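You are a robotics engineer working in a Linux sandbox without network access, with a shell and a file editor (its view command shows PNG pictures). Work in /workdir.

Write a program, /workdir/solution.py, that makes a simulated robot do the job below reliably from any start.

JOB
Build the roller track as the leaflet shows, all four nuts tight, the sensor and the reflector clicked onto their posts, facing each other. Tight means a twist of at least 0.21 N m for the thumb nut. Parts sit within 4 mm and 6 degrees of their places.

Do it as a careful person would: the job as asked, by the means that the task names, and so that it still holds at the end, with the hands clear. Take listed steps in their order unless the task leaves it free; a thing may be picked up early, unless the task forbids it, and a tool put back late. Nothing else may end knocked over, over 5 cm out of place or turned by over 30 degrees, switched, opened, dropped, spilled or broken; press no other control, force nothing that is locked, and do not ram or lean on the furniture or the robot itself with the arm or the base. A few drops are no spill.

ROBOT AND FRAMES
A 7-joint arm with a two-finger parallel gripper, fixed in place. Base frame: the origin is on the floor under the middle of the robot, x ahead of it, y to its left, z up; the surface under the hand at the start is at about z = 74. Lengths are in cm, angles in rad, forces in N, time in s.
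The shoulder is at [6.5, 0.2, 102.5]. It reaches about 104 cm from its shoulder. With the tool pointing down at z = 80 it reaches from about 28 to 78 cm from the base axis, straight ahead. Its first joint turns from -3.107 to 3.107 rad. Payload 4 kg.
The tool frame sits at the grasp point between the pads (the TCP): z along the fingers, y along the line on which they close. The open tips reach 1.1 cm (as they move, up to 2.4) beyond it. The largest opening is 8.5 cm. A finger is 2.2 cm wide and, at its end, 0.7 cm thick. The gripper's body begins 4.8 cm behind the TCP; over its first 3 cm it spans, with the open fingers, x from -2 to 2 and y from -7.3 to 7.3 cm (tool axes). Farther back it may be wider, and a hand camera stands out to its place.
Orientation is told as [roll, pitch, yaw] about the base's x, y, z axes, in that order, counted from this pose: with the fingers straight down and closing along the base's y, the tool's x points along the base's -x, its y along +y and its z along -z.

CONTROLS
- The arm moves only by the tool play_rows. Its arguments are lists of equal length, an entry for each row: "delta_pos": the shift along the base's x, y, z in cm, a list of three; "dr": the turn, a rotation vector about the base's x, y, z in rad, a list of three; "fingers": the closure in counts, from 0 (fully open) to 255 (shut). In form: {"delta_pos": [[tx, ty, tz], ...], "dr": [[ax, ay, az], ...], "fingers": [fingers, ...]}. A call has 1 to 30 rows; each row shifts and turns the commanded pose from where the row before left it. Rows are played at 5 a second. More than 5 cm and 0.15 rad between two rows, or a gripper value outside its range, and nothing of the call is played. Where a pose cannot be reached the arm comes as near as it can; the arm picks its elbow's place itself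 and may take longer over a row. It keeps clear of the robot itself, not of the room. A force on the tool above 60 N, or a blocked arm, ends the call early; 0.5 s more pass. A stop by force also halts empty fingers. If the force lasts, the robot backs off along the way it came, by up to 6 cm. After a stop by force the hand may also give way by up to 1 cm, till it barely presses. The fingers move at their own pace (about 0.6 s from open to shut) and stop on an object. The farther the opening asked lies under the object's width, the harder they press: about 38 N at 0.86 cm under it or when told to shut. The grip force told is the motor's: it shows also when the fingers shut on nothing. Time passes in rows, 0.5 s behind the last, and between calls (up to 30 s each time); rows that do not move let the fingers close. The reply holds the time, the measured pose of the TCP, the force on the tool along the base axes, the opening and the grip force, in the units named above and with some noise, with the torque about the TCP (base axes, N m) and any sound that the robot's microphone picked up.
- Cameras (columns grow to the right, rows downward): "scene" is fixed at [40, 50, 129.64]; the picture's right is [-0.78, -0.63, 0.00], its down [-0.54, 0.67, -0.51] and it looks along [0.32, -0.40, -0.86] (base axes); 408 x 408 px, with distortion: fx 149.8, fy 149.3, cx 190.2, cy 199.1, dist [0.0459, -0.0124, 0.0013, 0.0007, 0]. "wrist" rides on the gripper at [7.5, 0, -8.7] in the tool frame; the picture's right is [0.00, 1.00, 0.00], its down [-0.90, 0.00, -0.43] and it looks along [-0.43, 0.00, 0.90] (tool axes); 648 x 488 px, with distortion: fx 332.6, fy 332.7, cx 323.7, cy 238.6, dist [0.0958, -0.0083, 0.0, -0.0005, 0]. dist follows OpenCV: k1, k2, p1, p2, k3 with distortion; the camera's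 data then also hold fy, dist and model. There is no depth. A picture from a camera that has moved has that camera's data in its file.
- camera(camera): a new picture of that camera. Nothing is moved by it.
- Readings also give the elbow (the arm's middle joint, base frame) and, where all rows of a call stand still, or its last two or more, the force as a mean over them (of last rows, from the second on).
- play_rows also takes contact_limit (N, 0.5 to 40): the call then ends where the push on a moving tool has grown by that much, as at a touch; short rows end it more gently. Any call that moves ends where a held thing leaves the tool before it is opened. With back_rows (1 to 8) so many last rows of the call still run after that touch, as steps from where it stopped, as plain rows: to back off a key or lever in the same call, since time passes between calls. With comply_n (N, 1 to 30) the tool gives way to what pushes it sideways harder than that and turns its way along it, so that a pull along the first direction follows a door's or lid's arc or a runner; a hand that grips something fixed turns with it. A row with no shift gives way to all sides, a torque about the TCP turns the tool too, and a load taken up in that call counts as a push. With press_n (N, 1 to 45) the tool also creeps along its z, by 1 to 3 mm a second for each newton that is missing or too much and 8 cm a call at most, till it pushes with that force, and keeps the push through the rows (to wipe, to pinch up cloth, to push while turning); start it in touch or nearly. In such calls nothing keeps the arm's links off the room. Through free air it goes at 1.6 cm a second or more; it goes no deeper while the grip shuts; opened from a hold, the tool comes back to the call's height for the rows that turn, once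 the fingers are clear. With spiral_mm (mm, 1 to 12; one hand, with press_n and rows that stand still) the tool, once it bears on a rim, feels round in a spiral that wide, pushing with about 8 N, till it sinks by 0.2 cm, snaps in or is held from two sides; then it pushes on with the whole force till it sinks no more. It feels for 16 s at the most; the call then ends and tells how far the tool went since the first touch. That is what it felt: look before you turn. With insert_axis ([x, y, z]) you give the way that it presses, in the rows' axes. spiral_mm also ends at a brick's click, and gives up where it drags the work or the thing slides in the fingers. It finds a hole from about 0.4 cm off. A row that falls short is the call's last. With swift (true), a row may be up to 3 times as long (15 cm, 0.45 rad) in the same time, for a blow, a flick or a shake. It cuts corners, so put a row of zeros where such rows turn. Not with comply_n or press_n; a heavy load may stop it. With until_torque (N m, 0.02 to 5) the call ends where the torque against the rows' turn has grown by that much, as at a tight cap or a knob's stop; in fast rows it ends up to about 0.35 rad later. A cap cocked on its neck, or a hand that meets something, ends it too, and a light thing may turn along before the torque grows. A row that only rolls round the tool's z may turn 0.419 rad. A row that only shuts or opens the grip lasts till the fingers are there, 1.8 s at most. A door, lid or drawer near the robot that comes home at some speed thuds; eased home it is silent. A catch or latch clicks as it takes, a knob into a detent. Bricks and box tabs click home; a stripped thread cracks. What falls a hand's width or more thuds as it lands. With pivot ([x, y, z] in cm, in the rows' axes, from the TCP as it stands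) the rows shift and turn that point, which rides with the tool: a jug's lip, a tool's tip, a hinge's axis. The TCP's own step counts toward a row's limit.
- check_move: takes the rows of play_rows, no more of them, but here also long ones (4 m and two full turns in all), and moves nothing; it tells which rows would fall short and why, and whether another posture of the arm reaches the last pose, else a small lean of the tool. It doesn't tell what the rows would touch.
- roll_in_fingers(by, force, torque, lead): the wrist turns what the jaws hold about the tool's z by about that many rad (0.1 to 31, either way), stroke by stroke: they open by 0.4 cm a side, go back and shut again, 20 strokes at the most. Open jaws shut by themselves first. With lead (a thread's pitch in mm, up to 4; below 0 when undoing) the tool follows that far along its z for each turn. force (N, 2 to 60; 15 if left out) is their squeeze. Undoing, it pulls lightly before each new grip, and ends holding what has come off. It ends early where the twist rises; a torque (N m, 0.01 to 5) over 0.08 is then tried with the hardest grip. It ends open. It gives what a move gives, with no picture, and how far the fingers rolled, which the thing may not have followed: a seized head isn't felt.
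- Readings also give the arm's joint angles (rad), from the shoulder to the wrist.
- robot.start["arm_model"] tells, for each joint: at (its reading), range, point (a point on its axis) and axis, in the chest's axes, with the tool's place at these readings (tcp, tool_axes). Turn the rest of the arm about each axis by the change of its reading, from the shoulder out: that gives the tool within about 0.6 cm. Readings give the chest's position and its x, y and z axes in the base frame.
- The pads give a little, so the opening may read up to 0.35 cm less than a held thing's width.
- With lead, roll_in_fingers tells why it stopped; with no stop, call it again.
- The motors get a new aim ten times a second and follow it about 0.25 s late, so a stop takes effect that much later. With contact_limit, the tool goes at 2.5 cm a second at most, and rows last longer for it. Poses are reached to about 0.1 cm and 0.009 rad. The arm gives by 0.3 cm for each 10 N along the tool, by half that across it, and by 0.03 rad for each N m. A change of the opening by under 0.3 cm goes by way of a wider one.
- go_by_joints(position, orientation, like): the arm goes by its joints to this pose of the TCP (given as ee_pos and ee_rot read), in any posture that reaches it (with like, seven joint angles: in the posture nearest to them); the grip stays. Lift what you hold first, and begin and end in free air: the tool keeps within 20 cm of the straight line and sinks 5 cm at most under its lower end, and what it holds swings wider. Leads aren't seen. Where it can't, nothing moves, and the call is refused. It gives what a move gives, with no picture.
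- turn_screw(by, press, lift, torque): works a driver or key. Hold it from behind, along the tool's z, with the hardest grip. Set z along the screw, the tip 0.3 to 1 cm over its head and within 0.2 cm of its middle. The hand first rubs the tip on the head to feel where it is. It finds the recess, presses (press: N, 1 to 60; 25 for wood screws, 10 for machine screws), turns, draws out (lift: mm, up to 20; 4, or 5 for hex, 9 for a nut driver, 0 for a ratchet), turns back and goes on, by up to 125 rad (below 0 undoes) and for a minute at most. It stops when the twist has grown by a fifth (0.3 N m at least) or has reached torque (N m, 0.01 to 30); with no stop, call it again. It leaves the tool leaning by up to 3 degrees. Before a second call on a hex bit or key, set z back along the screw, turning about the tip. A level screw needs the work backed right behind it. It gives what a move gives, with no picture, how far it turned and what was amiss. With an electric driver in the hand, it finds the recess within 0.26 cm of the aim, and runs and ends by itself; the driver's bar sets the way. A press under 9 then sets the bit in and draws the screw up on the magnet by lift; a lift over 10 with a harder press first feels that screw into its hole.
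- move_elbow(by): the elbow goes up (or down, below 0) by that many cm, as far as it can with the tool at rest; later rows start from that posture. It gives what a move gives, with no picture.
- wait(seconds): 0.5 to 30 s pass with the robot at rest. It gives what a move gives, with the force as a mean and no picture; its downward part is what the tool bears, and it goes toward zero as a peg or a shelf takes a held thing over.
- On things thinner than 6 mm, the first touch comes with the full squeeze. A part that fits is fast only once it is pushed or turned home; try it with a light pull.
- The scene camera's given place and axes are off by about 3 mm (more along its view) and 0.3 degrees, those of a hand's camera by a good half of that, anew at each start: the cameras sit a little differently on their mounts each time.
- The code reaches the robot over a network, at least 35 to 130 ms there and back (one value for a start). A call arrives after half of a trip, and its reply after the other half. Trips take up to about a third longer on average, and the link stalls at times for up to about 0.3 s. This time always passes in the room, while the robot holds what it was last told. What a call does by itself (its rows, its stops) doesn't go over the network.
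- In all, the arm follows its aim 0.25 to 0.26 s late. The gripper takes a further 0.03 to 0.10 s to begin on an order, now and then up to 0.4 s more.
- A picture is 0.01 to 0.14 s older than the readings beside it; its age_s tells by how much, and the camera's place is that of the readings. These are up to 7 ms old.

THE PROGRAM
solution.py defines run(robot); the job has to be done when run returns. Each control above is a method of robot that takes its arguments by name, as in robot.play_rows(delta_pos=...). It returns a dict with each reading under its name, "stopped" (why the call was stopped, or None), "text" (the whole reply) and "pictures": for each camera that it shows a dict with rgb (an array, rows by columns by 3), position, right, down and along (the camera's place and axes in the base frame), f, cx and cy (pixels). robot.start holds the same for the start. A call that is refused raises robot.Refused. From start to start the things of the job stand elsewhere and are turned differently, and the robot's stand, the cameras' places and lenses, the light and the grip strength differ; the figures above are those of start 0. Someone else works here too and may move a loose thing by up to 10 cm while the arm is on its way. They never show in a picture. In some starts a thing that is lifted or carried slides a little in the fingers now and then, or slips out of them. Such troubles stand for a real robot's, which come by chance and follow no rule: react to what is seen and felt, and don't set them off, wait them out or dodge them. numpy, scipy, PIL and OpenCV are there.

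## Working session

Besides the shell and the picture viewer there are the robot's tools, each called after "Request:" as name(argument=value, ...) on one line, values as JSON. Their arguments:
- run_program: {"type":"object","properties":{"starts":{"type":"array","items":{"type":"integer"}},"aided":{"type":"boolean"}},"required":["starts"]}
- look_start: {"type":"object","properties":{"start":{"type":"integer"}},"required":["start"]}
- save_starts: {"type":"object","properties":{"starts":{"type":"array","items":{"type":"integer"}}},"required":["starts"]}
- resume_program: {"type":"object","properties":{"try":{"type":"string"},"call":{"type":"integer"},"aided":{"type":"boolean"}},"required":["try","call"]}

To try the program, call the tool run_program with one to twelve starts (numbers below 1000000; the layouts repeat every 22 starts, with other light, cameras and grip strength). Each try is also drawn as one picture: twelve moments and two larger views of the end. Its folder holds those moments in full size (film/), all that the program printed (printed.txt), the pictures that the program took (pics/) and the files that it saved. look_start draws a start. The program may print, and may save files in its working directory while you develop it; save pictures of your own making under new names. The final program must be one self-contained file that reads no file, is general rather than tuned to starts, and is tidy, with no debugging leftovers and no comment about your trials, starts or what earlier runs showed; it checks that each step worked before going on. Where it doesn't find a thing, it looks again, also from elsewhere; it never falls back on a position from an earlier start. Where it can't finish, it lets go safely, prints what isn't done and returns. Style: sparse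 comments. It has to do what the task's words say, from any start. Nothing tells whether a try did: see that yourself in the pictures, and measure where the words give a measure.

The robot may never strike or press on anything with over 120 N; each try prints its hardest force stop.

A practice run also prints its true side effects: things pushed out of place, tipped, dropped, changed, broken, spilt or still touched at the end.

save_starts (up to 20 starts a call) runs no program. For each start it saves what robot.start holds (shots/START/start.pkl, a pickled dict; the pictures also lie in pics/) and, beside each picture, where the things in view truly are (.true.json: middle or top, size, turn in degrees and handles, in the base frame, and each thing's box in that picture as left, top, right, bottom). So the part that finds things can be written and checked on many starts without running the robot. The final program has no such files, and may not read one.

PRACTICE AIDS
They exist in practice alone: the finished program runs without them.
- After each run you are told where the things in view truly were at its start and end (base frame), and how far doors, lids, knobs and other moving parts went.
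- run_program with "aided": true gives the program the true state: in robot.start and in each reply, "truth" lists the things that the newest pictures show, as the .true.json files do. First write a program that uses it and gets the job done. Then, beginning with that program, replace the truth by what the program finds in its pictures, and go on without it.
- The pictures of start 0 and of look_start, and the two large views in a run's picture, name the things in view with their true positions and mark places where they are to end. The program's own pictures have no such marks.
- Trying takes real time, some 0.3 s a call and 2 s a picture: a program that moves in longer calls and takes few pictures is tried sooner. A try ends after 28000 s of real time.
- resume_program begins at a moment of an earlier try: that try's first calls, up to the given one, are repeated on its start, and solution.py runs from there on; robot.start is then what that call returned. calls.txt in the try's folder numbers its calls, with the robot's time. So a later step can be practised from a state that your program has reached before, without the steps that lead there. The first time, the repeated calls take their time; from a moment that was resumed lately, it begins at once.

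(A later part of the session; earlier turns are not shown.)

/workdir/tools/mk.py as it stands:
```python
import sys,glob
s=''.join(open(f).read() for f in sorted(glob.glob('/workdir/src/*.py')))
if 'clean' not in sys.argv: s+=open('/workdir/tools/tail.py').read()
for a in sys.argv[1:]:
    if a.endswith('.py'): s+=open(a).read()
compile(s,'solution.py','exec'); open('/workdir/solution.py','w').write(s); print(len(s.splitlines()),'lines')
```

View /workdir/view/leafA.png

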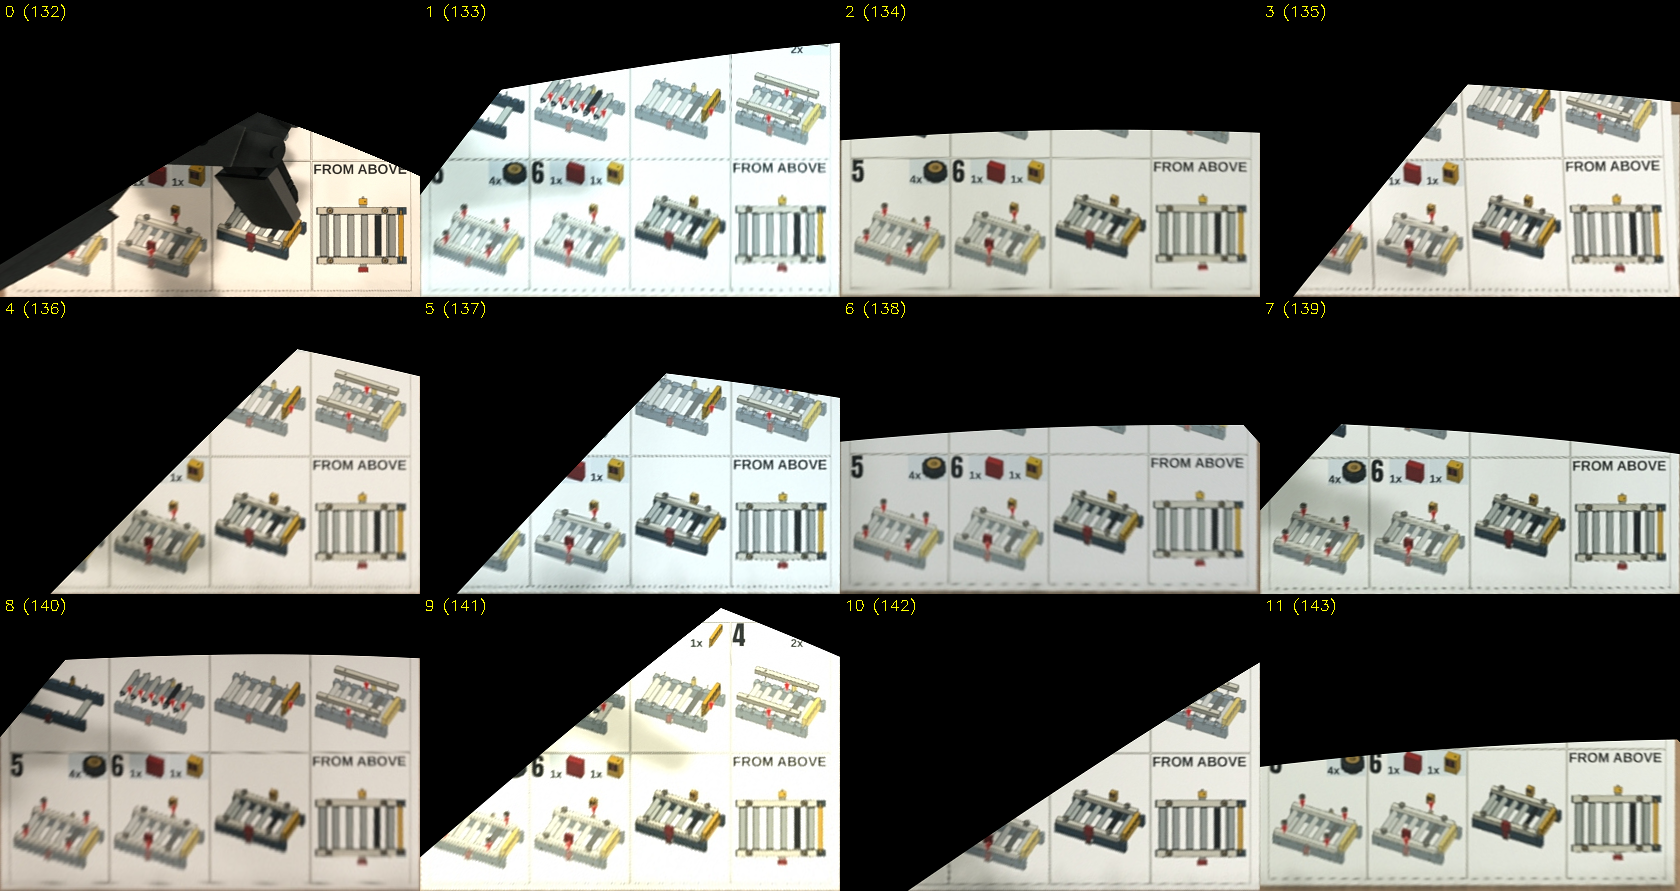

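View /workdir/view/leafB.png

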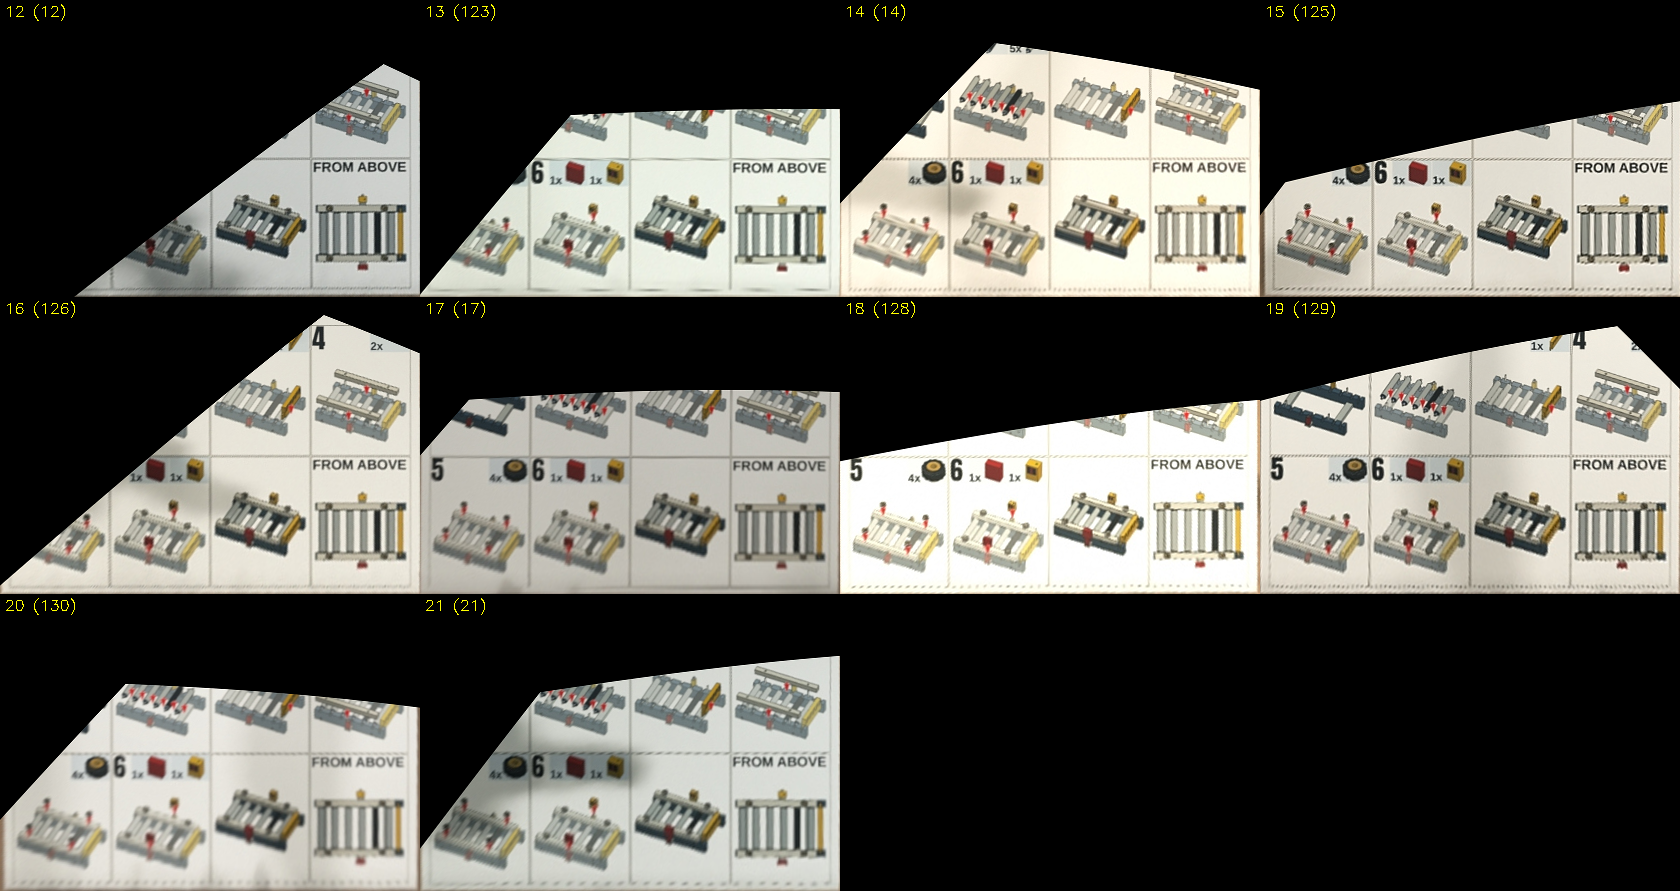

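View /workdir/runs/026_start137/film.png

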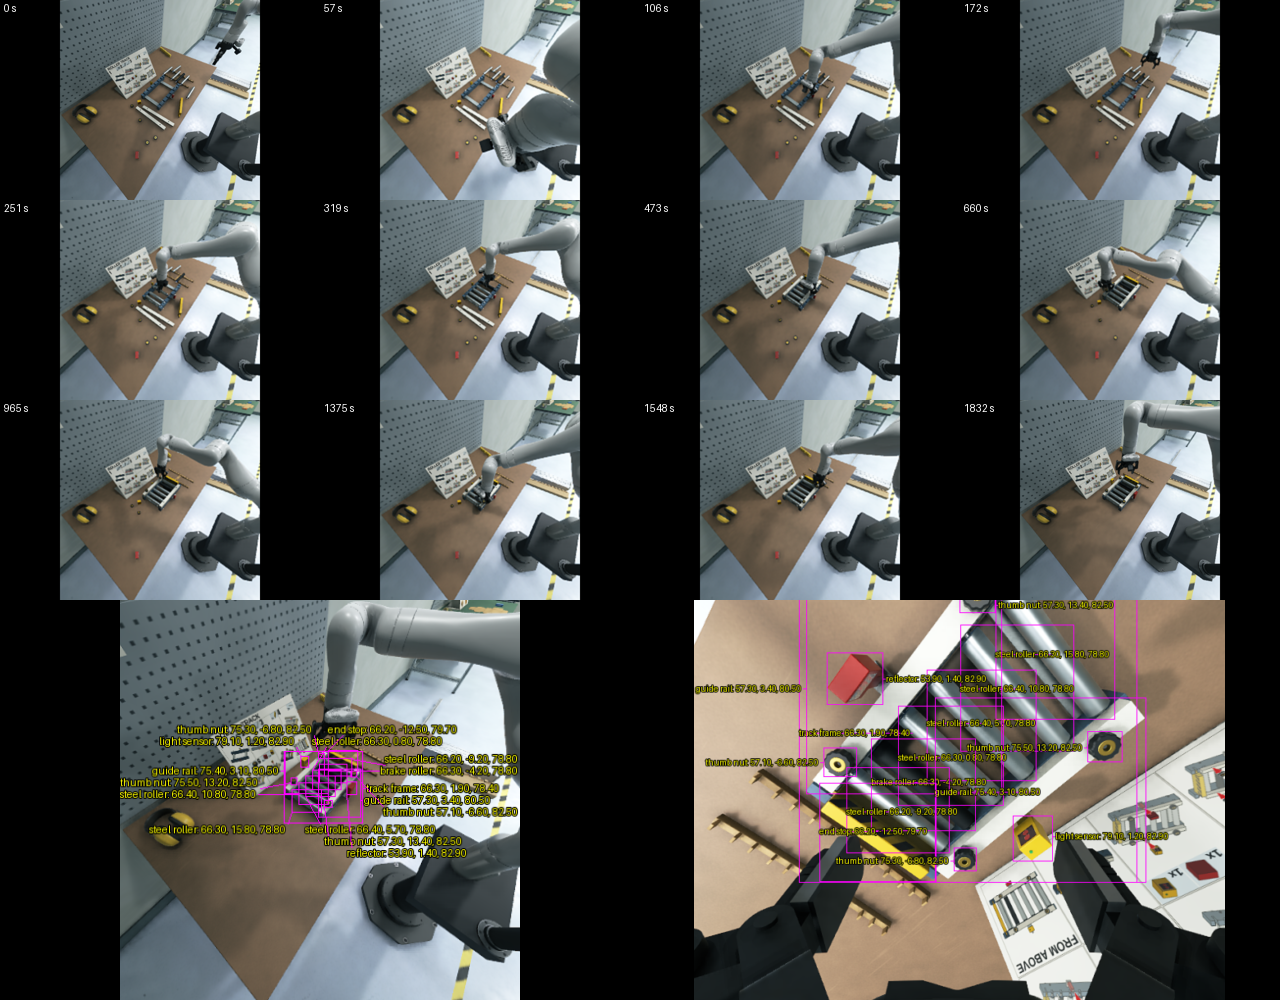

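```bash
cd /workdir; python tools/mk.py clean; grep -nE 'truth|pickle|open\(|import ' solution.py; python -m pyflakes solution.py 2>&1 | head; grep -n '#' solution.py | cut -c1-130; md5sum solution.py; cp solution.py view/solution_027.py
```

```text
1535 lines
2:import contextlib
3:import functools
4:import itertools
5:from collections import namedtuple
7:import cv2
8:import numpy as np
9:from numpy import pi
10:from numpy.linalg import inv, norm
11:from scipy.spatial import ConvexHull, KDTree
12:from scipy.spatial.transform import Rotation
python3.13: No module named pyflakes
18:# ---------------------------------------------------------------- geometry
185:# ---------------------------------------------------------------- the kit
187:# Sizes are a little under true where edges are rounded.
188:# Frame axes: x towards the end stop, y towards the yellow post, z up from the bench.
214:    guesses = [shift(z=-0.55)] + [shift(z=0.6) @ turn(y=lean) for lean in both_ways(0.12)]  # on the bench or the rack
256:TIGHT, PITCH = 0.21, 1.0  # N m, mm
258:RELEASE = 0.8  # how far the fingers open to let go
260:# pose: in frame axes; entry: how far over its place the part first meets the frame.
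274:# ---------------------------------------------------------------- pictures
642:# ---------------------------------------------------------------- the arm
829:# ---------------------------------------------------------------- planning
1017:# ---------------------------------------------------------------- finding and moving things
1068:    # -- the scene as a whole
1137:    # -- single things
1236:                pose[:3, 3] -= depth  # the grip tells a small part's distance better than the picture
1338:# ---------------------------------------------------------------- the job
1364:                arm.move(shift(*(arm.tool - aim)[:3, 3]) @ arm.tool)  # takes back what the loaded arm lags behind
5f9b07e42d95b5442f2327fe1abc08a2  solution.py
```

Request:
run_program(starts=[144,145,146,147,148,149,150,151,152,153,154,155], aided=false)

```text
start 144: the program ran to its end; ended at 1535 s after 407 calls; force stops 0; side effects: none; picture: runs/027_start144/film.png
truly, at the start (base frame, cm): track frame middle [52.7, -1.5, 78.4], turned 99.0 degrees; steel roller middle [35.8, -34.0, 76.4], turned -98.0 degrees; steel roller middle [41.2, -34.8, 76.4], turned -98.0 degrees; steel roller middle [73.0, -33.2, 75.2], turned -80.0 degrees; steel roller middle [57.5, -37.2, 76.4], turned -98.0 degrees; brake roller middle [46.6, -35.6, 76.4], turned -98.0 degrees; steel roller middle [63.0, -38.0, 76.4], turned -98.0 degrees; guide rail middle [40.5, 37.2, 75.1], turned -82.0 degrees; guide rail middle [65.6, 30.3, 75.1], turned 8.0 degrees; end stop middle [32.4, 8.3, 76.7], turned -1.0 degrees; thumb nut middle [63.9, 20.3, 74.9], turned 53.0 degrees; thumb nut middle [32.3, 21.3, 74.9], turned -15.0 degrees; thumb nut middle [58.5, 48.0, 74.9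], turned -73.0 degrees; thumb nut middle [49.8, 45.6, 74.9], turned 80.0 degrees; light sensor middle [49.1, 37.3, 76.1], turned -84.0 degrees; reflector middle [61.7, 37.0, 76.1], turned -16.0 degrees
truly, at the end (base frame, cm): track frame middle [52.7, -1.5, 78.4], turned 99.0 degrees; steel roller middle [54.6, -15.3, 78.8], turned 9.0 degrees; steel roller middle [54.3, -10.3, 78.8], turned 9.0 degrees; steel roller middle [51.0, 9.5, 78.8], turned 9.0 degrees; steel roller middle [53.5, -5.4, 78.8], turned 9.0 degrees; brake roller middle [51.8, 4.6, 78.8], turned 9.0 degrees; steel roller middle [52.7, -0.3, 78.8], turned 9.0 degrees; guide rail middle [61.9, -1.6, 80.5], turned 99.0 degrees; guide rail middle [44.0, -4.3, 80.5], turned -81.0 degrees; end stop middle [50.5, 12.8, 79.7], turned -81.0 degrees; thumb nut middle [63.4, -11.4, 82.5], turned -23.0 degrees; thumb nut middle [42.4, 5.6, 82.5], turned -83.0 degrees; thumb nut middle [60.4, 8.4, 82.5], turned -142.0 degrees; thumb nut middle [45.5, -14.1, 82.5], turned -17.0 degrees; light sensor middle [40.0, -2.8, 82.9], turned 99.0 degrees; reflector middle [64.9, 1.0, 82.9], turned 99.0 degrees
roller 6: the steel roller is not where it was
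The roller track is built.

start 145: the program ran to its end; ended at 1608 s after 438 calls; force stops 0; side effects: none; picture: runs/027_start145/film.png
truly, at the start (base frame, cm): track frame middle [69.7, 1.8, 78.4], turned -92.0 degrees; steel roller middle [49.8, -31.2, 76.4], turned -99.0 degrees; steel roller middle [55.2, -32.0, 76.4], turned -99.0 degrees; steel roller middle [66.1, -33.7, 76.4], turned -99.0 degrees; steel roller middle [71.5, -34.6, 76.4], turned -99.0 degrees; brake roller middle [60.7, -32.9, 76.4], turned -99.0 degrees; steel roller middle [84.7, -39.1, 75.2], turned 101.0 degrees; guide rail middle [63.5, 22.0, 75.1], turned -1.0 degrees; guide rail middle [73.7, 26.8, 75.1], turned -178.0 degrees; end stop middle [51.0, -6.7, 76.7], turned -172.0 degrees; thumb nut middle [54.4, 43.4, 74.9], turned 37.0 degrees; thumb nut middle [63.8, 55.2, 74.9], turned -77.0 degrees; thumb nut middle [49.9, 8.0, 74.9], turned 130.0 degrees; thumb nut middle [63.4, 41.9, 74.9], turned -163.0 degrees; light sensor middle [55.2, 35.5, 76.1], turned 49.0 degrees; reflector middle [48.2, 30.7, 76.1], turned -119.0 degrees
truly, at the end (base frame, cm): track frame middle [66.5, 1.7, 78.4], turned -91.0 degrees; steel roller middle [66.9, 15.6, 78.8], turned -1.0 degrees; steel roller middle [66.6, 10.7, 78.8], turned -1.0 degrees; steel roller middle [66.5, 5.6, 78.8], turned 0.0 degrees; steel roller middle [66.5, 0.6, 78.8], turned -1.0 degrees; brake roller middle [66.6, -4.4, 78.8], turned -1.0 degrees; steel roller middle [66.3, -9.3, 78.8], turned 179.0 degrees; guide rail middle [57.4, 3.4, 80.5], turned 90.0 degrees; guide rail middle [75.5, 3.1, 80.5], turned -91.0 degrees; end stop middle [66.1, -12.6, 79.7], turned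 -91.0 degrees; thumb nut middle [75.7, 13.0, 82.5], turned -26.0 degrees; thumb nut middle [57.2, -6.7, 82.5], turned -165.0 degrees; thumb nut middle [75.4, -7.0, 82.5], turned 98.0 degrees; thumb nut middle [57.5, 13.3, 82.5], turned 150.0 degrees; light sensor middle [79.2, 1.0, 82.9], turned -91.0 degrees; reflector middle [54.1, 1.3, 82.9], turned -90.0 degrees
The roller track is built.

start 146: the program ran to its end; ended at 1548 s after 436 calls; force stops 0; side effects: none; picture: runs/027_start146/film.png
truly, at the start (base frame, cm): track frame middle [60.2, 6.4, 78.4], turned -97.0 degrees; steel roller middle [40.7, -26.5, 76.4], turned -90.0 degrees; steel roller middle [35.5, -25.3, 75.2], turned -87.0 degrees; steel roller middle [57.2, -26.5, 76.4], turned -90.0 degrees; steel roller middle [62.7, -26.5, 76.4], turned -90.0 degrees; brake roller middle [73.1, -33.2, 75.2], turned 95.0 degrees; steel roller middle [68.2, -26.5, 76.4], turned -90.0 degrees; guide rail middle [75.0, 47.5, 75.1], turned 0.0 degrees; guide rail middle [53.8, 59.7, 75.1], turned -7.0 degrees; end stop middle [41.0, 4.6, 76.7], turned 3.0 degrees; thumb nut middle [51.3, 40.1, 74.9], turned -16.0 degrees; thumb nut middle [36.1, 31.5, 74.9], turned -39.0 degrees; thumb nut middle [53.6, 28.2, 74.9], turned -153.0 degrees; thumb nut middle [80.0, 30.8, 74.9], turned 90.0 degrees; light sensor middle [38.0, 37.5, 76.1], turned 166.0 degrees; reflector middle [48.1, 51.1, 76.1], turned -122.0 degrees
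truly, at the end (base frame, cm): track frame middle [60.2, 6.4, 78.4], turned -97.0 degrees; steel roller middle [61.8, 20.2, 78.8], turned -6.0 degrees; steel roller middle [60.2, 5.3, 78.8], turned -6.0 degrees; steel roller middle [61.4, 15.2, 78.8], turned -7.0 degrees; steel roller middle [60.8, 10.2, 78.8], turned -7.0 degrees; brake roller middle [59.5, 0.4, 78.8], turned 173.0 degrees; steel roller middle [59.0, -4.7, 78.8], turned -6.0 degrees; guide rail middle [51.3, 8.7, 80.5], turned -96.0 degrees; guide rail middle [69.4, 6.6, 80.5], turned -96.0 degrees; end stop middle [58.3, -7.8, 79.7], turned -97.0 degrees; thumb nut middle [68.2, -3.2, 82.5], turned -103.0 degrees; thumb nut middle [70.5, 16.7, 82.5], turned -109.0 degrees; thumb nut middle [52.4, 18.8, 82.5], turned 143.0 degrees; thumb nut middle [50.1, -1.1, 82.5], turned 27.0 degrees; light sensor middle [72.8, 4.3, 82.9], turned -97.0 degrees; reflector middle [47.8, 7.3, 82.9], turned -96.0 degrees
The roller track is built.

start 147: the program ran to its end; ended at 1542 s after 428 calls; force stops 0; side effects: none; picture: runs/027_start147/film.png
truly, at the start (base frame, cm): track frame middle [55.0, 9.7, 78.4], turned -81.0 degrees; steel roller middle [30.5, -25.3, 75.2], turned -86.0 degrees; steel roller middle [41.2, -21.5, 76.4], turned -90.0 degrees; steel roller middle [52.2, -21.5, 76.4], turned -90.0 degrees; steel roller middle [57.7, -21.5, 76.4], turned -90.0 degrees; brake roller middle [46.7, -21.5, 76.4], turned -90.0 degrees; steel roller middle [72.0, -23.8, 75.2], turned 115.0 degrees; guide rail middle [47.9, 32.7, 75.1], turned -4.0 degrees; guide rail middle [56.2, 52.1, 75.1], turned 179.0 degrees; end stop middle [32.2, -3.7, 76.7], turned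 10.0 degrees; thumb nut middle [55.2, 47.3, 74.9], turned 109.0 degrees; thumb nut middle [48.2, 63.2, 74.9], turned -143.0 degrees; thumb nut middle [32.9, 43.2, 74.9], turned 110.0 degrees; thumb nut middle [61.4, 39.8, 74.9], turned 131.0 degrees; light sensor middle [38.6, 43.9, 76.1], turned -126.0 degrees; reflector middle [35.8, 58.4, 76.1], turned 168.0 degrees
truly, at the end (base frame, cm): track frame middle [55.0, 9.7, 78.4], turned -81.0 degrees; steel roller middle [56.9, -1.2, 78.8], turned 9.0 degrees; steel roller middle [53.4, 18.5, 78.8], turned 10.0 degrees; steel roller middle [54.4, 13.5, 78.8], turned 9.0 degrees; steel roller middle [55.1, 8.7, 78.8], turned 9.0 degrees; brake roller middle [56.1, 3.7, 78.8], turned 9.0 degrees; steel roller middle [52.8, 23.5, 78.8], turned -171.0 degrees; guide rail middle [63.8, 12.7, 80.5], turned 99.0 degrees; guide rail middle [45.7, 9.5, 80.5], turned -81.0 degrees; end stop middle [57.3, -4.5, 79.7], turned 99.0 degrees; thumb nut middle [62.1, 22.4, 82.5], turned 53.0 degrees; thumb nut middle [47.4, -0.2, 82.5], turned 120.0 degrees; thumb nut middle [44.2, 19.5, 82.5], turned 71.0 degrees; thumb nut middle [65.4, 2.7, 82.5], turned 82.0 degrees; light sensor middle [67.7, 11.2, 82.9], turned -80.0 degrees; reflector middle [42.9, 7.1, 82.9], turned -80.0 degrees
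The roller track is built.

start 148: the program ran to its end; ended at 1528 s after 386 calls; force stops 0; side effects: none; picture: runs/027_start148/film.png
truly, at the start (base frame, cm): track frame middle [56.6, -3.8, 78.4], turned -93.0 degrees; steel roller middle [33.2, -31.0, 76.4], turned -95.0 degrees; steel roller middle [38.6, -31.6, 76.4], turned -95.0 degrees; steel roller middle [49.6, -32.6, 76.4], turned -95.0 degrees; steel roller middle [55.1, -33.1, 76.4], turned -95.0 degrees; brake roller middle [44.1, -32.1, 76.4], turned -95.0 degrees; steel roller middle [70.5, -33.7, 75.2], turned -24.0 degrees; guide rail middle [44.4, 22.8, 75.1], turned -6.0 degrees; guide rail middle [50.8, 29.8, 75.1], turned 5.0 degrees; end stop middle [35.8, 1.1, 76.7], turned 161.0 degrees; thumb nut middle [65.6, 43.4, 74.9], turned 139.0 degrees; thumb nut middle [47.2, 43.8, 74.9], turned -38.0 degrees; thumb nut middle [38.5, 45.5, 74.9], turned 40.0 degrees; thumb nut middle [46.5, 16.6, 74.9], turned -168.0 degrees; light sensor middle [45.0, 49.1, 76.1], turned 98.0 degrees; reflector middle [53.7, 40.1, 76.1], turned 18.0 degrees
truly, at the end (base frame, cm): track frame middle [56.6, -3.8, 78.4], turned -93.0 degrees; steel roller middle [57.2, 10.1, 78.8], turned -2.0 degrees; steel roller middle [57.1, 5.1, 78.8], turned -2.0 degrees; steel roller middle [56.9, 0.0, 78.8], turned -3.0 degrees; steel roller middle [56.5, -4.9, 78.8], turned -3.0 degrees; brake roller middle [56.5, -9.9, 78.8], turned -3.0 degrees; steel roller middle [56.2, -14.9, 78.8], turned -2.0 degrees; guide rail middle [47.7, -1.9, 80.5], turned 88.0 degrees; guide rail middle [65.7, -2.7, 80.5], turned 87.0 degrees; end stop middle [55.9, -18.2, 79.7], turned 87.0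 degrees; thumb nut middle [47.2, -12.0, 82.5], turned 66.0 degrees; thumb nut middle [65.3, -12.8, 82.5], turned -174.0 degrees; thumb nut middle [66.2, 7.2, 82.5], turned -30.0 degrees; thumb nut middle [48.0, 8.0, 82.5], turned 77.0 degrees; light sensor middle [69.3, -5.0, 82.9], turned -92.0 degrees; reflector middle [44.2, -3.9, 82.9], turned -93.0 degrees
The roller track is built.

start 149: the program ran to its end; ended at 1575 s after 460 calls; force stops 0; side effects: none; picture: runs/027_start149/film.png
truly, at the start (base frame, cm): track frame middle [52.8, 14.8, 78.4], turned -83.0 degrees; steel roller middle [30.3, -5.4, 75.2], turned -96.0 degrees; steel roller middle [42.7, -20.7, 76.4], turned -74.0 degrees; steel roller middle [53.3, -17.8, 76.4], turned -74.0 degrees; steel roller middle [58.6, -16.3, 76.4], turned -74.0 degrees; brake roller middle [48.0, -19.2, 76.4], turned -74.0 degrees; steel roller middle [63.9, -14.8, 76.4], turned -74.0 degrees; guide rail middle [50.2, 38.4, 75.1], turned 1.0 degrees; guide rail middle [46.7, 43.9, 75.1], turned 0.0 degrees; end stop middle [34.0, 23.2, 76.7], turned -6.0 degrees; thumb nut middle [54.2, 59.8, 74.9], turned -135.0 degrees; thumb nut middle [65.0, 49.2, 74.9], turned 158.0 degrees; thumb nut middle [46.4, 60.0, 74.9], turned 70.0 degrees; thumb nut middle [33.9, 48.7, 74.9], turned 38.0 degrees; light sensor middle [31.7, 36.4, 76.1], turned -91.0 degrees; reflector middle [68.7, 41.6, 76.1], turned 92.0 degrees
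truly, at the end (base frame, cm): track frame middle [52.8, 14.8, 78.4], turned -83.0 degrees; steel roller middle [54.1, 3.7, 78.8], turned 7.0 degrees; steel roller middle [51.1, 28.6, 78.8], turned 7.0 degrees; steel roller middle [51.5, 23.7, 78.8], turned 7.0 degrees; steel roller middle [52.3, 18.7, 78.8], turned 7.0 degrees; brake roller middle [53.4, 8.7, 78.8], turned 7.0 degrees; steel roller middle [52.9, 13.7, 78.8], turned 7.0 degrees; guide rail middle [61.5, 17.3, 80.5], turned 97.0 degrees; guide rail middle [43.7, 15.2, 80.5], turned 97.0 degrees; end stop middle [54.7, 0.5, 79.7], turned -83.0 degrees; thumb nut middle [44.8, 5.2, 82.5], turned 152.0 degrees; thumb nut middle [42.4, 25.0, 82.5], turned 112.0 degrees; thumb nut middle [62.8, 7.3, 82.5], turned -2.0 degrees; thumb nut middle [60.5, 27.2, 82.5], turned -31.0 degrees; light sensor middle [65.5, 15.7, 82.9], turned -83.0 degrees; reflector middle [40.5, 12.7, 82.9], turned -83.0 degrees
The roller track is built.

start 150: the program ran to its end; ended at 1589 s after 413 calls; force stops 0; side effects: none; picture: runs/027_start150/film.png
truly, at the start (base frame, cm): track frame middle [54.6, 5.0, 78.4], turned -90.0 degrees; steel roller middle [39.9, -34.2, 76.4], turned -78.0 degrees; steel roller middle [45.3, -33.1, 76.4], turned -78.0 degrees; steel roller middle [56.0, -30.8, 76.4], turned -78.0 degrees; steel roller middle [61.4, -29.7, 76.4], turned -78.0 degrees; brake roller middle [50.6, -31.9, 76.4], turned -78.0 degrees; steel roller middle [74.5, -23.8, 75.2], turned -170.0 degrees; guide rail middle [47.2, 27.1, 75.1], turned 1.0 degrees; guide rail middle [47.8, 34.4, 75.1], turned -1.0 degrees; end stop middle [34.4, -0.2, 76.7], turned 180.0 degrees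; thumb nut middle [38.2, 42.9, 74.9], turned -36.0 degrees; thumb nut middle [52.9, 39.3, 74.9], turned -116.0 degrees; thumb nut middle [68.9, 42.8, 74.9], turned 11.0 degrees; light sensor middle [33.7, 51.2, 76.1], turned 177.0 degrees; reflector middle [69.4, 26.8, 76.1], turned -152.0 degrees
truly, at the end (base frame, cm): track frame middle [54.6, 5.0, 78.4], turned -90.0 degrees; steel roller middle [54.6, 18.9, 78.8], turned 1.0 degrees; steel roller middle [54.7, 13.9, 78.8], turned 0.0 degrees; steel roller middle [54.7, 8.8, 78.8], turned 0.0 degrees; steel roller middle [54.7, 3.9, 78.8], turned 0.0 degrees; brake roller middle [54.6, -1.1, 78.8], turned 0.0 degrees; steel roller middle [54.7, -6.1, 78.8], turned -179.0 degrees; guide rail middle [63.7, 6.6, 80.5], turned 91.0 degrees; guide rail middle [45.5, 6.2, 80.5], turned 90.0 degrees; end stop middle [54.8, -9.4, 79.7], turned -90.0 degrees; thumb nut middle [63.8, -3.5, 82.5], turned -129.0 degrees; thumb nut middle [63.6, 16.5, 82.5], turned -174.0 degrees; thumb nut middle [45.4, 16.3, 82.5], turned -38.0 degrees; thumb nut middle [45.6, -3.7, 82.5], turned 24.0 degrees; light sensor middle [67.4, 4.5, 82.9], turned -89.0 degrees; reflector middle [42.2, 4.3, 82.9], turned -90.0 degrees
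The roller track is built.

start 151: the program ran to its end; ended at 1489 s after 426 calls; force stops 0; side effects: none; picture: runs/027_start151/film.png
truly, at the start (base frame, cm): track frame middle [55.1, -3.0, 78.4], turned -88.0 degrees; steel roller middle [40.7, -37.1, 76.4], turned -81.0 degrees; steel roller middle [46.1, -36.2, 76.4], turned -81.0 degrees; steel roller middle [56.9, -34.5, 76.4], turned -81.0 degrees; steel roller middle [62.4, -33.6, 76.4], turned -81.0 degrees; brake roller middle [51.5, -35.4, 76.4], turned -81.0 degrees; steel roller middle [76.1, -33.9, 75.2], turned 60.0 degrees; guide rail middle [59.7, 18.3, 75.1], turned 0.0 degrees; guide rail middle [50.1, 28.9, 75.1], turned 2.0 degrees; end stop middle [37.0, -4.6, 76.7], turned -171.0 degrees; thumb nut middle [56.5, 41.5, 74.9], turned 23.0 degrees; thumb nut middle [71.1, 24.2, 74.9], turned -155.0 degrees; thumb nut middle [78.5, 37.6, 74.9], turned 67.0 degrees; thumb nut middle [53.8, 48.7, 74.9], turned -105.0 degrees; light sensor middle [73.0, 11.6, 76.1], turned 128.0 degrees; reflector middle [47.1, 41.4, 76.1], turned -45.0 degrees
truly, at the end (base frame, cm): track frame middle [55.1, -3.0, 78.4], turned -88.0 degrees; steel roller middle [54.6, 10.8, 78.8], turned 2.0 degrees; steel roller middle [54.8, 6.0, 78.8], turned 2.0 degrees; steel roller middle [55.1, 0.9, 78.8], turned 2.0 degrees; steel roller middle [55.3, -4.1, 78.8], turned 2.0 degrees; brake roller middle [55.4, -9.1, 78.8], turned 2.0 degrees; steel roller middle [55.5, -14.1, 78.8], turned -178.0 degrees; guide rail middle [46.0, -2.0, 80.5], turned -88.0 degrees; guide rail middle [64.1, -1.2, 80.5], turned 92.0 degrees; end stop middle [55.8, -17.4, 79.7], turned -88.0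 degrees; thumb nut middle [45.6, 8.1, 82.5], turned -42.0 degrees; thumb nut middle [64.6, -11.2, 82.5], turned 132.0 degrees; thumb nut middle [46.4, -11.9, 82.5], turned -6.0 degrees; thumb nut middle [63.8, 8.8, 82.5], turned 180.0 degrees; light sensor middle [67.9, -3.1, 82.9], turned -88.0 degrees; reflector middle [42.8, -4.1, 82.9], turned -88.0 degrees
roller 6: the steel roller is not where it was
The roller track is built.

start 152: the program ran to its end; ended at 1580 s after 456 calls; force stops 0; side effects: none; picture: runs/027_start152/film.png
truly, at the start (base frame, cm): track frame middle [53.5, 10.0, 78.4], turned -90.0 degrees; steel roller middle [34.4, -4.8, 75.2], turned 73.0 degrees; steel roller middle [45.8, -27.7, 76.4], turned -83.0 degrees; steel roller middle [56.7, -26.3, 76.4], turned -83.0 degrees; steel roller middle [62.2, -25.6, 76.4], turned -83.0 degrees; brake roller middle [51.3, -27.0, 76.4], turned -83.0 degrees; steel roller middle [72.9, -25.2, 75.2], turned 81.0 degrees; guide rail middle [52.2, 30.8, 75.1], turned 179.0 degrees; guide rail middle [52.7, 43.0, 75.1], turned 0.0 degrees; end stop middle [32.7, 35.2, 76.7], turned -10.0 degrees; thumb nut middle [36.4, 7.8, 74.9], turned 114.0 degrees; thumb nut middle [53.7, 51.1, 74.9], turned 160.0 degrees; thumb nut middle [72.4, 51.8, 74.9], turned 71.0 degrees; thumb nut middle [37.8, 61.2, 74.9], turned -61.0 degrees; light sensor middle [41.4, 53.4, 76.1], turned -53.0 degrees; reflector middle [47.7, 51.6, 76.1], turned 149.0 degrees
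truly, at the end (base frame, cm): track frame middle [53.5, 10.0, 78.4], turned -90.0 degrees; steel roller middle [53.3, -1.1, 78.8], turned 0.0 degrees; steel roller middle [53.4, 23.9, 78.8], turned 0.0 degrees; steel roller middle [53.4, 19.0, 78.8], turned 0.0 degrees; steel roller middle [53.4, 13.9, 78.8], turned 0.0 degrees; brake roller middle [53.5, 3.9, 78.8], turned 0.0 degrees; steel roller middle [53.5, 8.8, 78.8], turned 180.0 degrees; guide rail middle [44.5, 11.3, 80.5], turned -90.0 degrees; guide rail middle [62.5, 11.4, 80.5], turned 90.0 degrees; end stop middle [53.3, -4.4, 79.7], turned -90.0 degrees; thumb nut middle [62.6, 21.4, 82.5], turned 86.0 degrees; thumb nut middle [44.4, 21.4, 82.5], turned 130.0 degrees; thumb nut middle [44.4, 1.4, 82.5], turned -7.0 degrees; thumb nut middle [62.6, 1.4, 82.5], turned -152.0 degrees; light sensor middle [66.2, 9.4, 82.9], turned -90.0 degrees; reflector middle [41.1, 9.4, 82.9], turned -90.0 degrees
The roller track is built.

start 153: the program ran to its end; ended at 1549 s after 466 calls; force stops 0; side effects: none; picture: runs/027_start153/film.png
truly, at the start (base frame, cm): track frame middle [60.5, 22.1, 78.4], turned -90.0 degrees; steel roller middle [50.8, -12.3, 76.4], turned -95.0 degrees; steel roller middle [56.2, -12.8, 76.4], turned -95.0 degrees; steel roller middle [67.2, -13.9, 76.4], turned -95.0 degrees; steel roller middle [72.7, -14.4, 76.4], turned -95.0 degrees; brake roller middle [61.7, -13.4, 76.4], turned -95.0 degrees; steel roller middle [83.7, -15.2, 75.2], turned 64.0 degrees; guide rail middle [53.5, 42.0, 75.1], turned -1.0 degrees; guide rail middle [62.6, 46.8, 75.1], turned -178.0 degrees; end stop middle [37.2, 18.4, 76.7], turned -8.0 degrees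; thumb nut middle [43.5, 56.5, 74.9], turned -66.0 degrees; thumb nut middle [58.9, 60.0, 74.9], turned -67.0 degrees; thumb nut middle [36.6, 58.0, 74.9], turned -9.0 degrees; thumb nut middle [68.0, 60.4, 74.9], turned -110.0 degrees; light sensor middle [43.1, 62.0, 76.1], turned 116.0 degrees; reflector middle [45.0, 48.1, 76.1], turned 97.0 degrees
truly, at the end (base frame, cm): track frame middle [60.5, 22.1, 78.4], turned -90.0 degrees; steel roller middle [60.4, 36.0, 78.8], turned 0.0 degrees; steel roller middle [60.6, 31.1, 78.8], turned 0.0 degrees; steel roller middle [60.5, 26.0, 78.8], turned 0.0 degrees; steel roller middle [60.6, 21.1, 78.8], turned 0.0 degrees; brake roller middle [60.6, 16.0, 78.8], turned 0.0 degrees; steel roller middle [60.5, 11.0, 78.8], turned 0.0 degrees; guide rail middle [51.4, 23.6, 80.5], turned -90.0 degrees; guide rail middle [69.6, 23.6, 80.5], turned -90.0 degrees; end stop middle [60.3, 7.7, 79.7], turned -90.0 degrees; thumb nut middle [69.5, 13.5, 82.5], turned -171.0 degrees; thumb nut middle [51.4, 33.6, 82.5], turned -110.0 degrees; thumb nut middle [69.6, 33.5, 82.5], turned -68.0 degrees; thumb nut middle [51.3, 13.6, 82.5], turned 171.0 degrees; light sensor middle [73.2, 21.5, 82.9], turned -90.0 degrees; reflector middle [48.0, 21.6, 82.9], turned -90.0 degrees
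The roller track is built.

start 154: the program ran to its end; ended at 1560 s after 452 calls; force stops 0; side effects: none; picture: runs/027_start154/film.png
truly, at the start (base frame, cm): track frame middle [51.1, 6.2, 78.4], turned -87.0 degrees; steel roller middle [30.8, -4.7, 75.2], turned -78.0 degrees; steel roller middle [40.9, -24.6, 76.4], turned -97.0 degrees; steel roller middle [51.9, -25.9, 76.4], turned -97.0 degrees; steel roller middle [62.0, -34.2, 76.3], turned 85.0 degrees; brake roller middle [46.4, -25.2, 76.4], turned -97.0 degrees; steel roller middle [70.2, -12.4, 75.2], turned -91.0 degrees; guide rail middle [49.5, 29.4, 75.1], turned 0.0 degrees; guide rail middle [59.2, 39.0, 75.1], turned -5.0 degrees; end stop middle [32.3, 17.2, 76.7], turned 6.0 degrees; thumb nut middle [56.8, 46.7, 74.9], turned 158.0 degrees; thumb nut middle [45.1, 54.0, 74.9], turned -35.0 degrees; thumb nut middle [64.9, 45.4, 74.9], turned -116.0 degrees; thumb nut middle [73.9, 31.2, 74.9], turned 51.0 degrees; light sensor middle [34.3, 38.0, 76.1], turned -78.0 degrees; reflector middle [37.5, 47.5, 76.1], turned 155.0 degrees
truly, at the end (base frame, cm): track frame middle [51.1, 6.2, 78.4], turned -87.0 degrees; steel roller middle [51.8, -4.8, 78.8], turned 3.0 degrees; steel roller middle [50.3, 20.1, 78.8], turned 3.0 degrees; steel roller middle [50.4, 15.2, 78.8], turned 3.0 degrees; steel roller middle [51.0, 5.1, 78.8], turned -177.0 degrees; brake roller middle [51.2, 0.2, 78.8], turned 3.0 degrees; steel roller middle [50.8, 10.2, 78.8], turned 3.0 degrees; guide rail middle [60.2, 8.0, 80.5], turned 93.0 degrees; guide rail middle [41.8, 7.0, 80.5], turned 93.0 degrees; end stop middle [52.0, -8.1, 79.7], turned -87.0 degrees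; thumb nut middle [59.5, 18.1, 82.5], turned 103.0 degrees; thumb nut middle [60.6, -1.8, 82.5], turned -123.0 degrees; thumb nut middle [41.4, 17.1, 82.5], turned -163.0 degrees; thumb nut middle [42.4, -2.8, 82.5], turned 0.0 degrees; light sensor middle [63.8, 6.3, 82.9], turned -86.0 degrees; reflector middle [38.7, 5.0, 82.9], turned -87.0 degrees
The roller track is built.

start 155: the program ran to its end; ended at 2049 s after 595 calls; force stops 0; side effects: none; picture: runs/027_start155/film.png
truly, at the start (base frame, cm): track frame middle [55.5, 17.1, 78.4], turned -91.0 degrees; steel roller middle [34.5, -11.1, 75.2], turned -81.0 degrees; steel roller middle [44.7, -15.2, 76.4], turned -76.0 degrees; steel roller middle [55.4, -12.6, 76.4], turned -76.0 degrees; steel roller middle [60.8, -11.2, 76.4], turned -76.0 degrees; brake roller middle [50.1, -13.9, 76.4], turned -76.0 degrees; steel roller middle [72.3, -9.7, 75.2], turned -166.0 degrees; guide rail middle [53.1, 41.1, 75.1], turned 12.0 degrees; guide rail middle [62.1, 49.8, 75.1], turned -7.0 degrees; end stop middle [37.6, 23.5, 76.7], turned 9.0 degrees; thumb nut middle [44.3, 55.9, 74.9], turned -88.0 degrees; thumb nut middle [75.5, 39.2, 74.9], turned 108.0 degrees; thumb nut middle [73.2, 28.2, 74.9], turned 47.0 degrees; thumb nut middle [61.3, 72.6, 74.9], turned 80.0 degrees; light sensor middle [65.9, 59.2, 76.1], turned -41.0 degrees; reflector middle [43.6, 60.9, 76.1], turned 177.0 degrees
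truly, at the end (base frame, cm): track frame middle [55.5, 17.1, 78.4], turned -91.0 degrees; steel roller middle [55.2, 6.0, 78.8], turned -1.0 degrees; steel roller middle [55.4, 26.0, 78.8], turned -1.0 degrees; steel roller middle [55.3, 20.9, 78.8], turned -1.0 degrees; steel roller middle [55.5, 16.0, 78.8], turned -1.0 degrees; brake roller middle [55.3, 11.0, 78.8], turned -1.0 degrees; steel roller middle [55.7, 31.0, 78.8], turned 180.0 degrees; guide rail middle [64.6, 18.3, 80.5], turned 90.0 degrees; guide rail middle [46.5, 18.6, 80.5], turned -90.0 degrees; end stop middle [55.2, 2.7, 79.7], turned -91.0 degrees; thumb nut middle [64.7, 28.4, 82.5], turned -162.0 degrees; thumb nut middle [46.5, 28.6, 82.5], turned 75.0 degrees; thumb nut middle [64.5, 8.4, 82.5], turned 1.0 degrees; thumb nut middle [46.3, 8.6, 82.5], turned 41.0 degrees; light sensor middle [68.2, 16.3, 82.9], turned -90.0 degrees; reflector middle [43.1, 16.6, 82.9], turned -90.0 degrees
nut 4: the thumb nut slipped out of the fingers
The roller track is built.
```

```bash
cd /workdir; md5sum solution.py view/solution_027.py runs/027_start144/solution.py runs/027_start155/solution.py; ls runs | tail -13; ls runs/027_start155 runs/027_start155/film; ls runs/027_start155/pics | wc -l; head -5 runs/027_start155/calls.txt | cut -c1-250; grep -m6 roll_in runs/027_start155/calls.txt | cut -c1-300; tail -n 3 runs/027_start*/printed.txt | grep -v '^$'
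```

```text
5f9b07e42d95b5442f2327fe1abc08a2  solution.py
5f9b07e42d95b5442f2327fe1abc08a2  view/solution_027.py
5f9b07e42d95b5442f2327fe1abc08a2  runs/027_start144/solution.py
5f9b07e42d95b5442f2327fe1abc08a2  runs/027_start155/solution.py
026_start143
027_start144
027_start145
027_start146
027_start147
027_start148
027_start149
027_start150
027_start151
027_start152
027_start153
027_start154
027_start155
runs/027_start155:
calls.txt
film
film.png
pics
printed.txt
solution.py

runs/027_start155/film:
00_0s.png
01_57s.png
02_114s.png
03_164s.png
04_229s.png
05_315s.png
06_568s.png
07_891s.png
08_1248s.png
09_1467s.png
10_1775s.png
11_2049s.png
234
1 7.7 s go_by_joints
2 12.1 s play_rows
3 12.2 s camera
4 15.4 s play_rows
5 15.5 s camera
240 501.6 s roll_in_fingers
243 568.1 s roll_in_fingers
248 616.2 s roll_in_fingers
251 643.2 s roll_in_fingers
254 658.2 s roll_in_fingers
257 671.4 s roll_in_fingers
==> runs/027_start144/printed.txt <==
roller 6: the steel roller is not where it was
The roller track is built.
==> runs/027_start145/printed.txt <==
The roller track is built.
==> runs/027_start146/printed.txt <==
The roller track is built.
==> runs/027_start147/printed.txt <==
The roller track is built.
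==> runs/027_start148/printed.txt <==
The roller track is built.
==> runs/027_start149/printed.txt <==
The roller track is built.
==> runs/027_start150/printed.txt <==
The roller track is built.
==> runs/027_start151/printed.txt <==
roller 6: the steel roller is not where it was
The roller track is built.
==> runs/027_start152/printed.txt <==
The roller track is built.
==> runs/027_start153/printed.txt <==
The roller track is built.
==> runs/027_start154/printed.txt <==
The roller track is built.
==> runs/027_start155/printed.txt <==
nut 4: the thumb nut slipped out of the fingers
The roller track is built.
```

```bash
cd /workdir/tools; cat > t_027.py <<'E'
# offsets from the places, from the true end positions reported for run 027
import numpy as np
# frame (x,y,yaw); 5 steel; brake; 2 rails; stop; 4 nuts; sensor; reflector
D={
144:"52.7 -1.5 99|54.6 -15.3 9|54.3 -10.3 9|51.0 9.5 9|53.5 -5.4 9|52.7 -0.3 9|51.8 4.6 9|61.9 -1.6 99|44.0 -4.3 -81|50.5 12.8 -81|63.4 -11.4 0|42.4 5.6 0|60.4 8.4 0|45.5 -14.1 0|40.0 -2.8 99|64.9 1.0 99",
145:"66.5 1.7 -91|66.9 15.6 -1|66.6 10.7 -1|66.5 5.6 0|66.5 0.6 -1|66.3 -9.3 179|66.6 -4.4 -1|57.4 3.4 90|75.5 3.1 -91|66.1 -12.6 -91|75.7 13.0 0|57.2 -6.7 0|75.4 -7.0 0|57.5 13.3 0|79.2 1.0 -91|54.1 1.3 -90",
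146:"60.2 6.4 -97|61.8 20.2 -6|60.2 5.3 -6|61.4 15.2 -7|60.8 10.2 -7|59.0 -4.7 -6|59.5 0.4 173|51.3 8.7 -96|69.4 6.6 -96|58.3 -7.8 -97|68.2 -3.2 0|70.5 16.7 0|52.4 18.8 0|50.1 -1.1 0|72.8 4.3 -97|47.8 7.3 -96",
147:"55.0 9.7 -81|56.9 -1.2 9|53.4 18.5 10|54.4 13.5 9|55.1 8.7 9|52.8 23.5 -171|56.1 3.7 9|63.8 12.7 99|45.7 9.5 -81|57.3 -4.5 99|62.1 22.4 0|47.4 -0.2 0|44.2 19.5 0|65.4 2.7 0|67.7 11.2 -80|42.9 7.1 -80",
148:"56.6 -3.8 -93|57.2 10.1 -2|57.1 5.1 -2|56.9 0.0 -3|56.5 -4.9 -3|56.2 -14.9 -2|56.5 -9.9 -3|47.7 -1.9 88|65.7 -2.7 87|55.9 -18.2 87|47.2 -12.0 0|65.3 -12.8 0|66.2 7.2 0|48.0 8.0 0|69.3 -5.0 -92|44.2 -3.9 -93",
149:"52.8 14.8 -83|54.1 3.7 7|51.1 28.6 7|51.5 23.7 7|52.3 18.7 7|52.9 13.7 7|53.4 8.7 7|61.5 17.3 97|43.7 15.2 97|54.7 0.5 -83|44.8 5.2 0|42.4 25.0 0|62.8 7.3 0|60.5 27.2 0|65.5 15.7 -83|40.5 12.7 -83",
150:"54.6 5.0 -90|54.6 18.9 1|54.7 13.9 0|54.7 8.8 0|54.7 3.9 0|54.7 -6.1 -179|54.6 -1.1 0|63.7 6.6 91|45.5 6.2 90|54.8 -9.4 -90|63.8 -3.5 0|63.6 16.5 0|45.4 16.3 0|45.6 -3.7 0|67.4 4.5 -89|42.2 4.3 -90",
151:"55.1 -3.0 -88|54.6 10.8 2|54.8 6.0 2|55.1 0.9 2|55.3 -4.1 2|55.5 -14.1 -178|55.4 -9.1 2|46.0 -2.0 -88|64.1 -1.2 92|55.8 -17.4 -88|45.6 8.1 0|64.6 -11.2 0|46.4 -11.9 0|63.8 8.8 0|67.9 -3.1 -88|42.8 -4.1 -88",
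152:"53.5 10.0 -90|53.3 -1.1 0|53.4 23.9 0|53.4 19.0 0|53.4 13.9 0|53.5 8.8 180|53.5 3.9 0|44.5 11.3 -90|62.5 11.4 90|53.3 -4.4 -90|62.6 21.4 0|44.4 21.4 0|44.4 1.4 0|62.6 1.4 0|66.2 9.4 -90|41.1 9.4 -90",
153:"60.5 22.1 -90|60.4 36.0 0|60.6 31.1 0|60.5 26.0 0|60.6 21.1 0|60.5 11.0 0|60.6 16.0 0|51.4 23.6 -90|69.6 23.6 -90|60.3 7.7 -90|69.5 13.5 0|51.4 33.6 0|69.6 33.5 0|51.3 13.6 0|73.2 21.5 -90|48.0 21.6 -90",
154:"51.1 6.2 -87|51.8 -4.8 3|50.3 20.1 3|50.4 15.2 3|51.0 5.1 -177|50.8 10.2 3|51.2 0.2 3|60.2 8.0 93|41.8 7.0 93|52.0 -8.1 -87|59.5 18.1 0|60.6 -1.8 0|41.4 17.1 0|42.4 -2.8 0|63.8 6.3 -86|38.7 5.0 -87",
155:"55.5 17.1 -91|55.2 6.0 -1|55.4 26.0 -1|55.3 20.9 -1|55.5 16.0 -1|55.7 31.0 180|55.3 11.0 -1|64.6 18.3 90|46.5 18.6 -90|55.2 2.7 -91|64.7 28.4 0|46.5 28.6 0|64.5 8.4 0|46.3 8.6 0|68.2 16.3 -90|43.1 16.6 -90"}
S=-13.9+5*np.arange(6)
K=[('steel',[(x,0) for x in S[[0,1,2,3,5]]],90,180)]*5+[('brake',[(S[4],0)],90,180)]+[('rail',[(-1.4,9),(-1.4,-9)],0,180)]*2+[('stop',[(14.4,0)],0,180)]+[('nut',[(x,y) for x in(-11.4,8.6) for y in(9,-9)],0,0)]*4+[('sensor',[(.6,12.73)],0,360),('reflector',[(.6,-12.4)],0,360)]
for n,s in D.items():
    f,*P=np.array([r.split() for r in s.split('|')],float); best=None
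    for dy in np.linspace(-.5,.5,11):   # the frame's turn is told in whole degrees
        a=np.radians(f[2]+dy); R=np.array([[np.cos(a),np.sin(a)],[-np.sin(a),np.cos(a)]]); o=[]
        for p,(nm,G,y0,m) in zip(P,K):
            d=np.linalg.norm(R@(p[:2]-f[:2])-G,axis=1); o.append((d.min(),nm,int(d.argmin()),abs((p[2]-f[2]-y0+m/2)%m-m/2) if m else 0))
        c=sum(x[0]**2 for x in o)
        if best is None or c<best[0]: best=c,o
    o=best[1]; w=max(o); print(n,'places filled',len({x[1:3] for x in o}),'worst %.1f mm (%s)'%(10*w[0],w[1]),'worst turn %.0f deg'%max(x[3] for x in o))
E
python t_027.py
```

```text
144 places filled 15 worst 2.5 mm (steel) worst turn 0 deg
145 places filled 15 worst 2.1 mm (brake) worst turn 1 deg
146 places filled 15 worst 2.2 mm (stop) worst turn 1 deg
147 places filled 15 worst 2.2 mm (rail) worst turn 1 deg
148 places filled 15 worst 1.7 mm (brake) worst turn 1 deg
149 places filled 15 worst 2.4 mm (steel) worst turn 0 deg
150 places filled 15 worst 1.8 mm (steel) worst turn 1 deg
151 places filled 15 worst 1.7 mm (nut) worst turn 0 deg
152 places filled 15 worst 2.0 mm (stop) worst turn 0 deg
153 places filled 15 worst 1.8 mm (nut) worst turn 0 deg
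154 places filled 15 worst 2.6 mm (brake) worst turn 1 deg
155 places filled 15 worst 2.7 mm (steel) worst turn 1 deg
```

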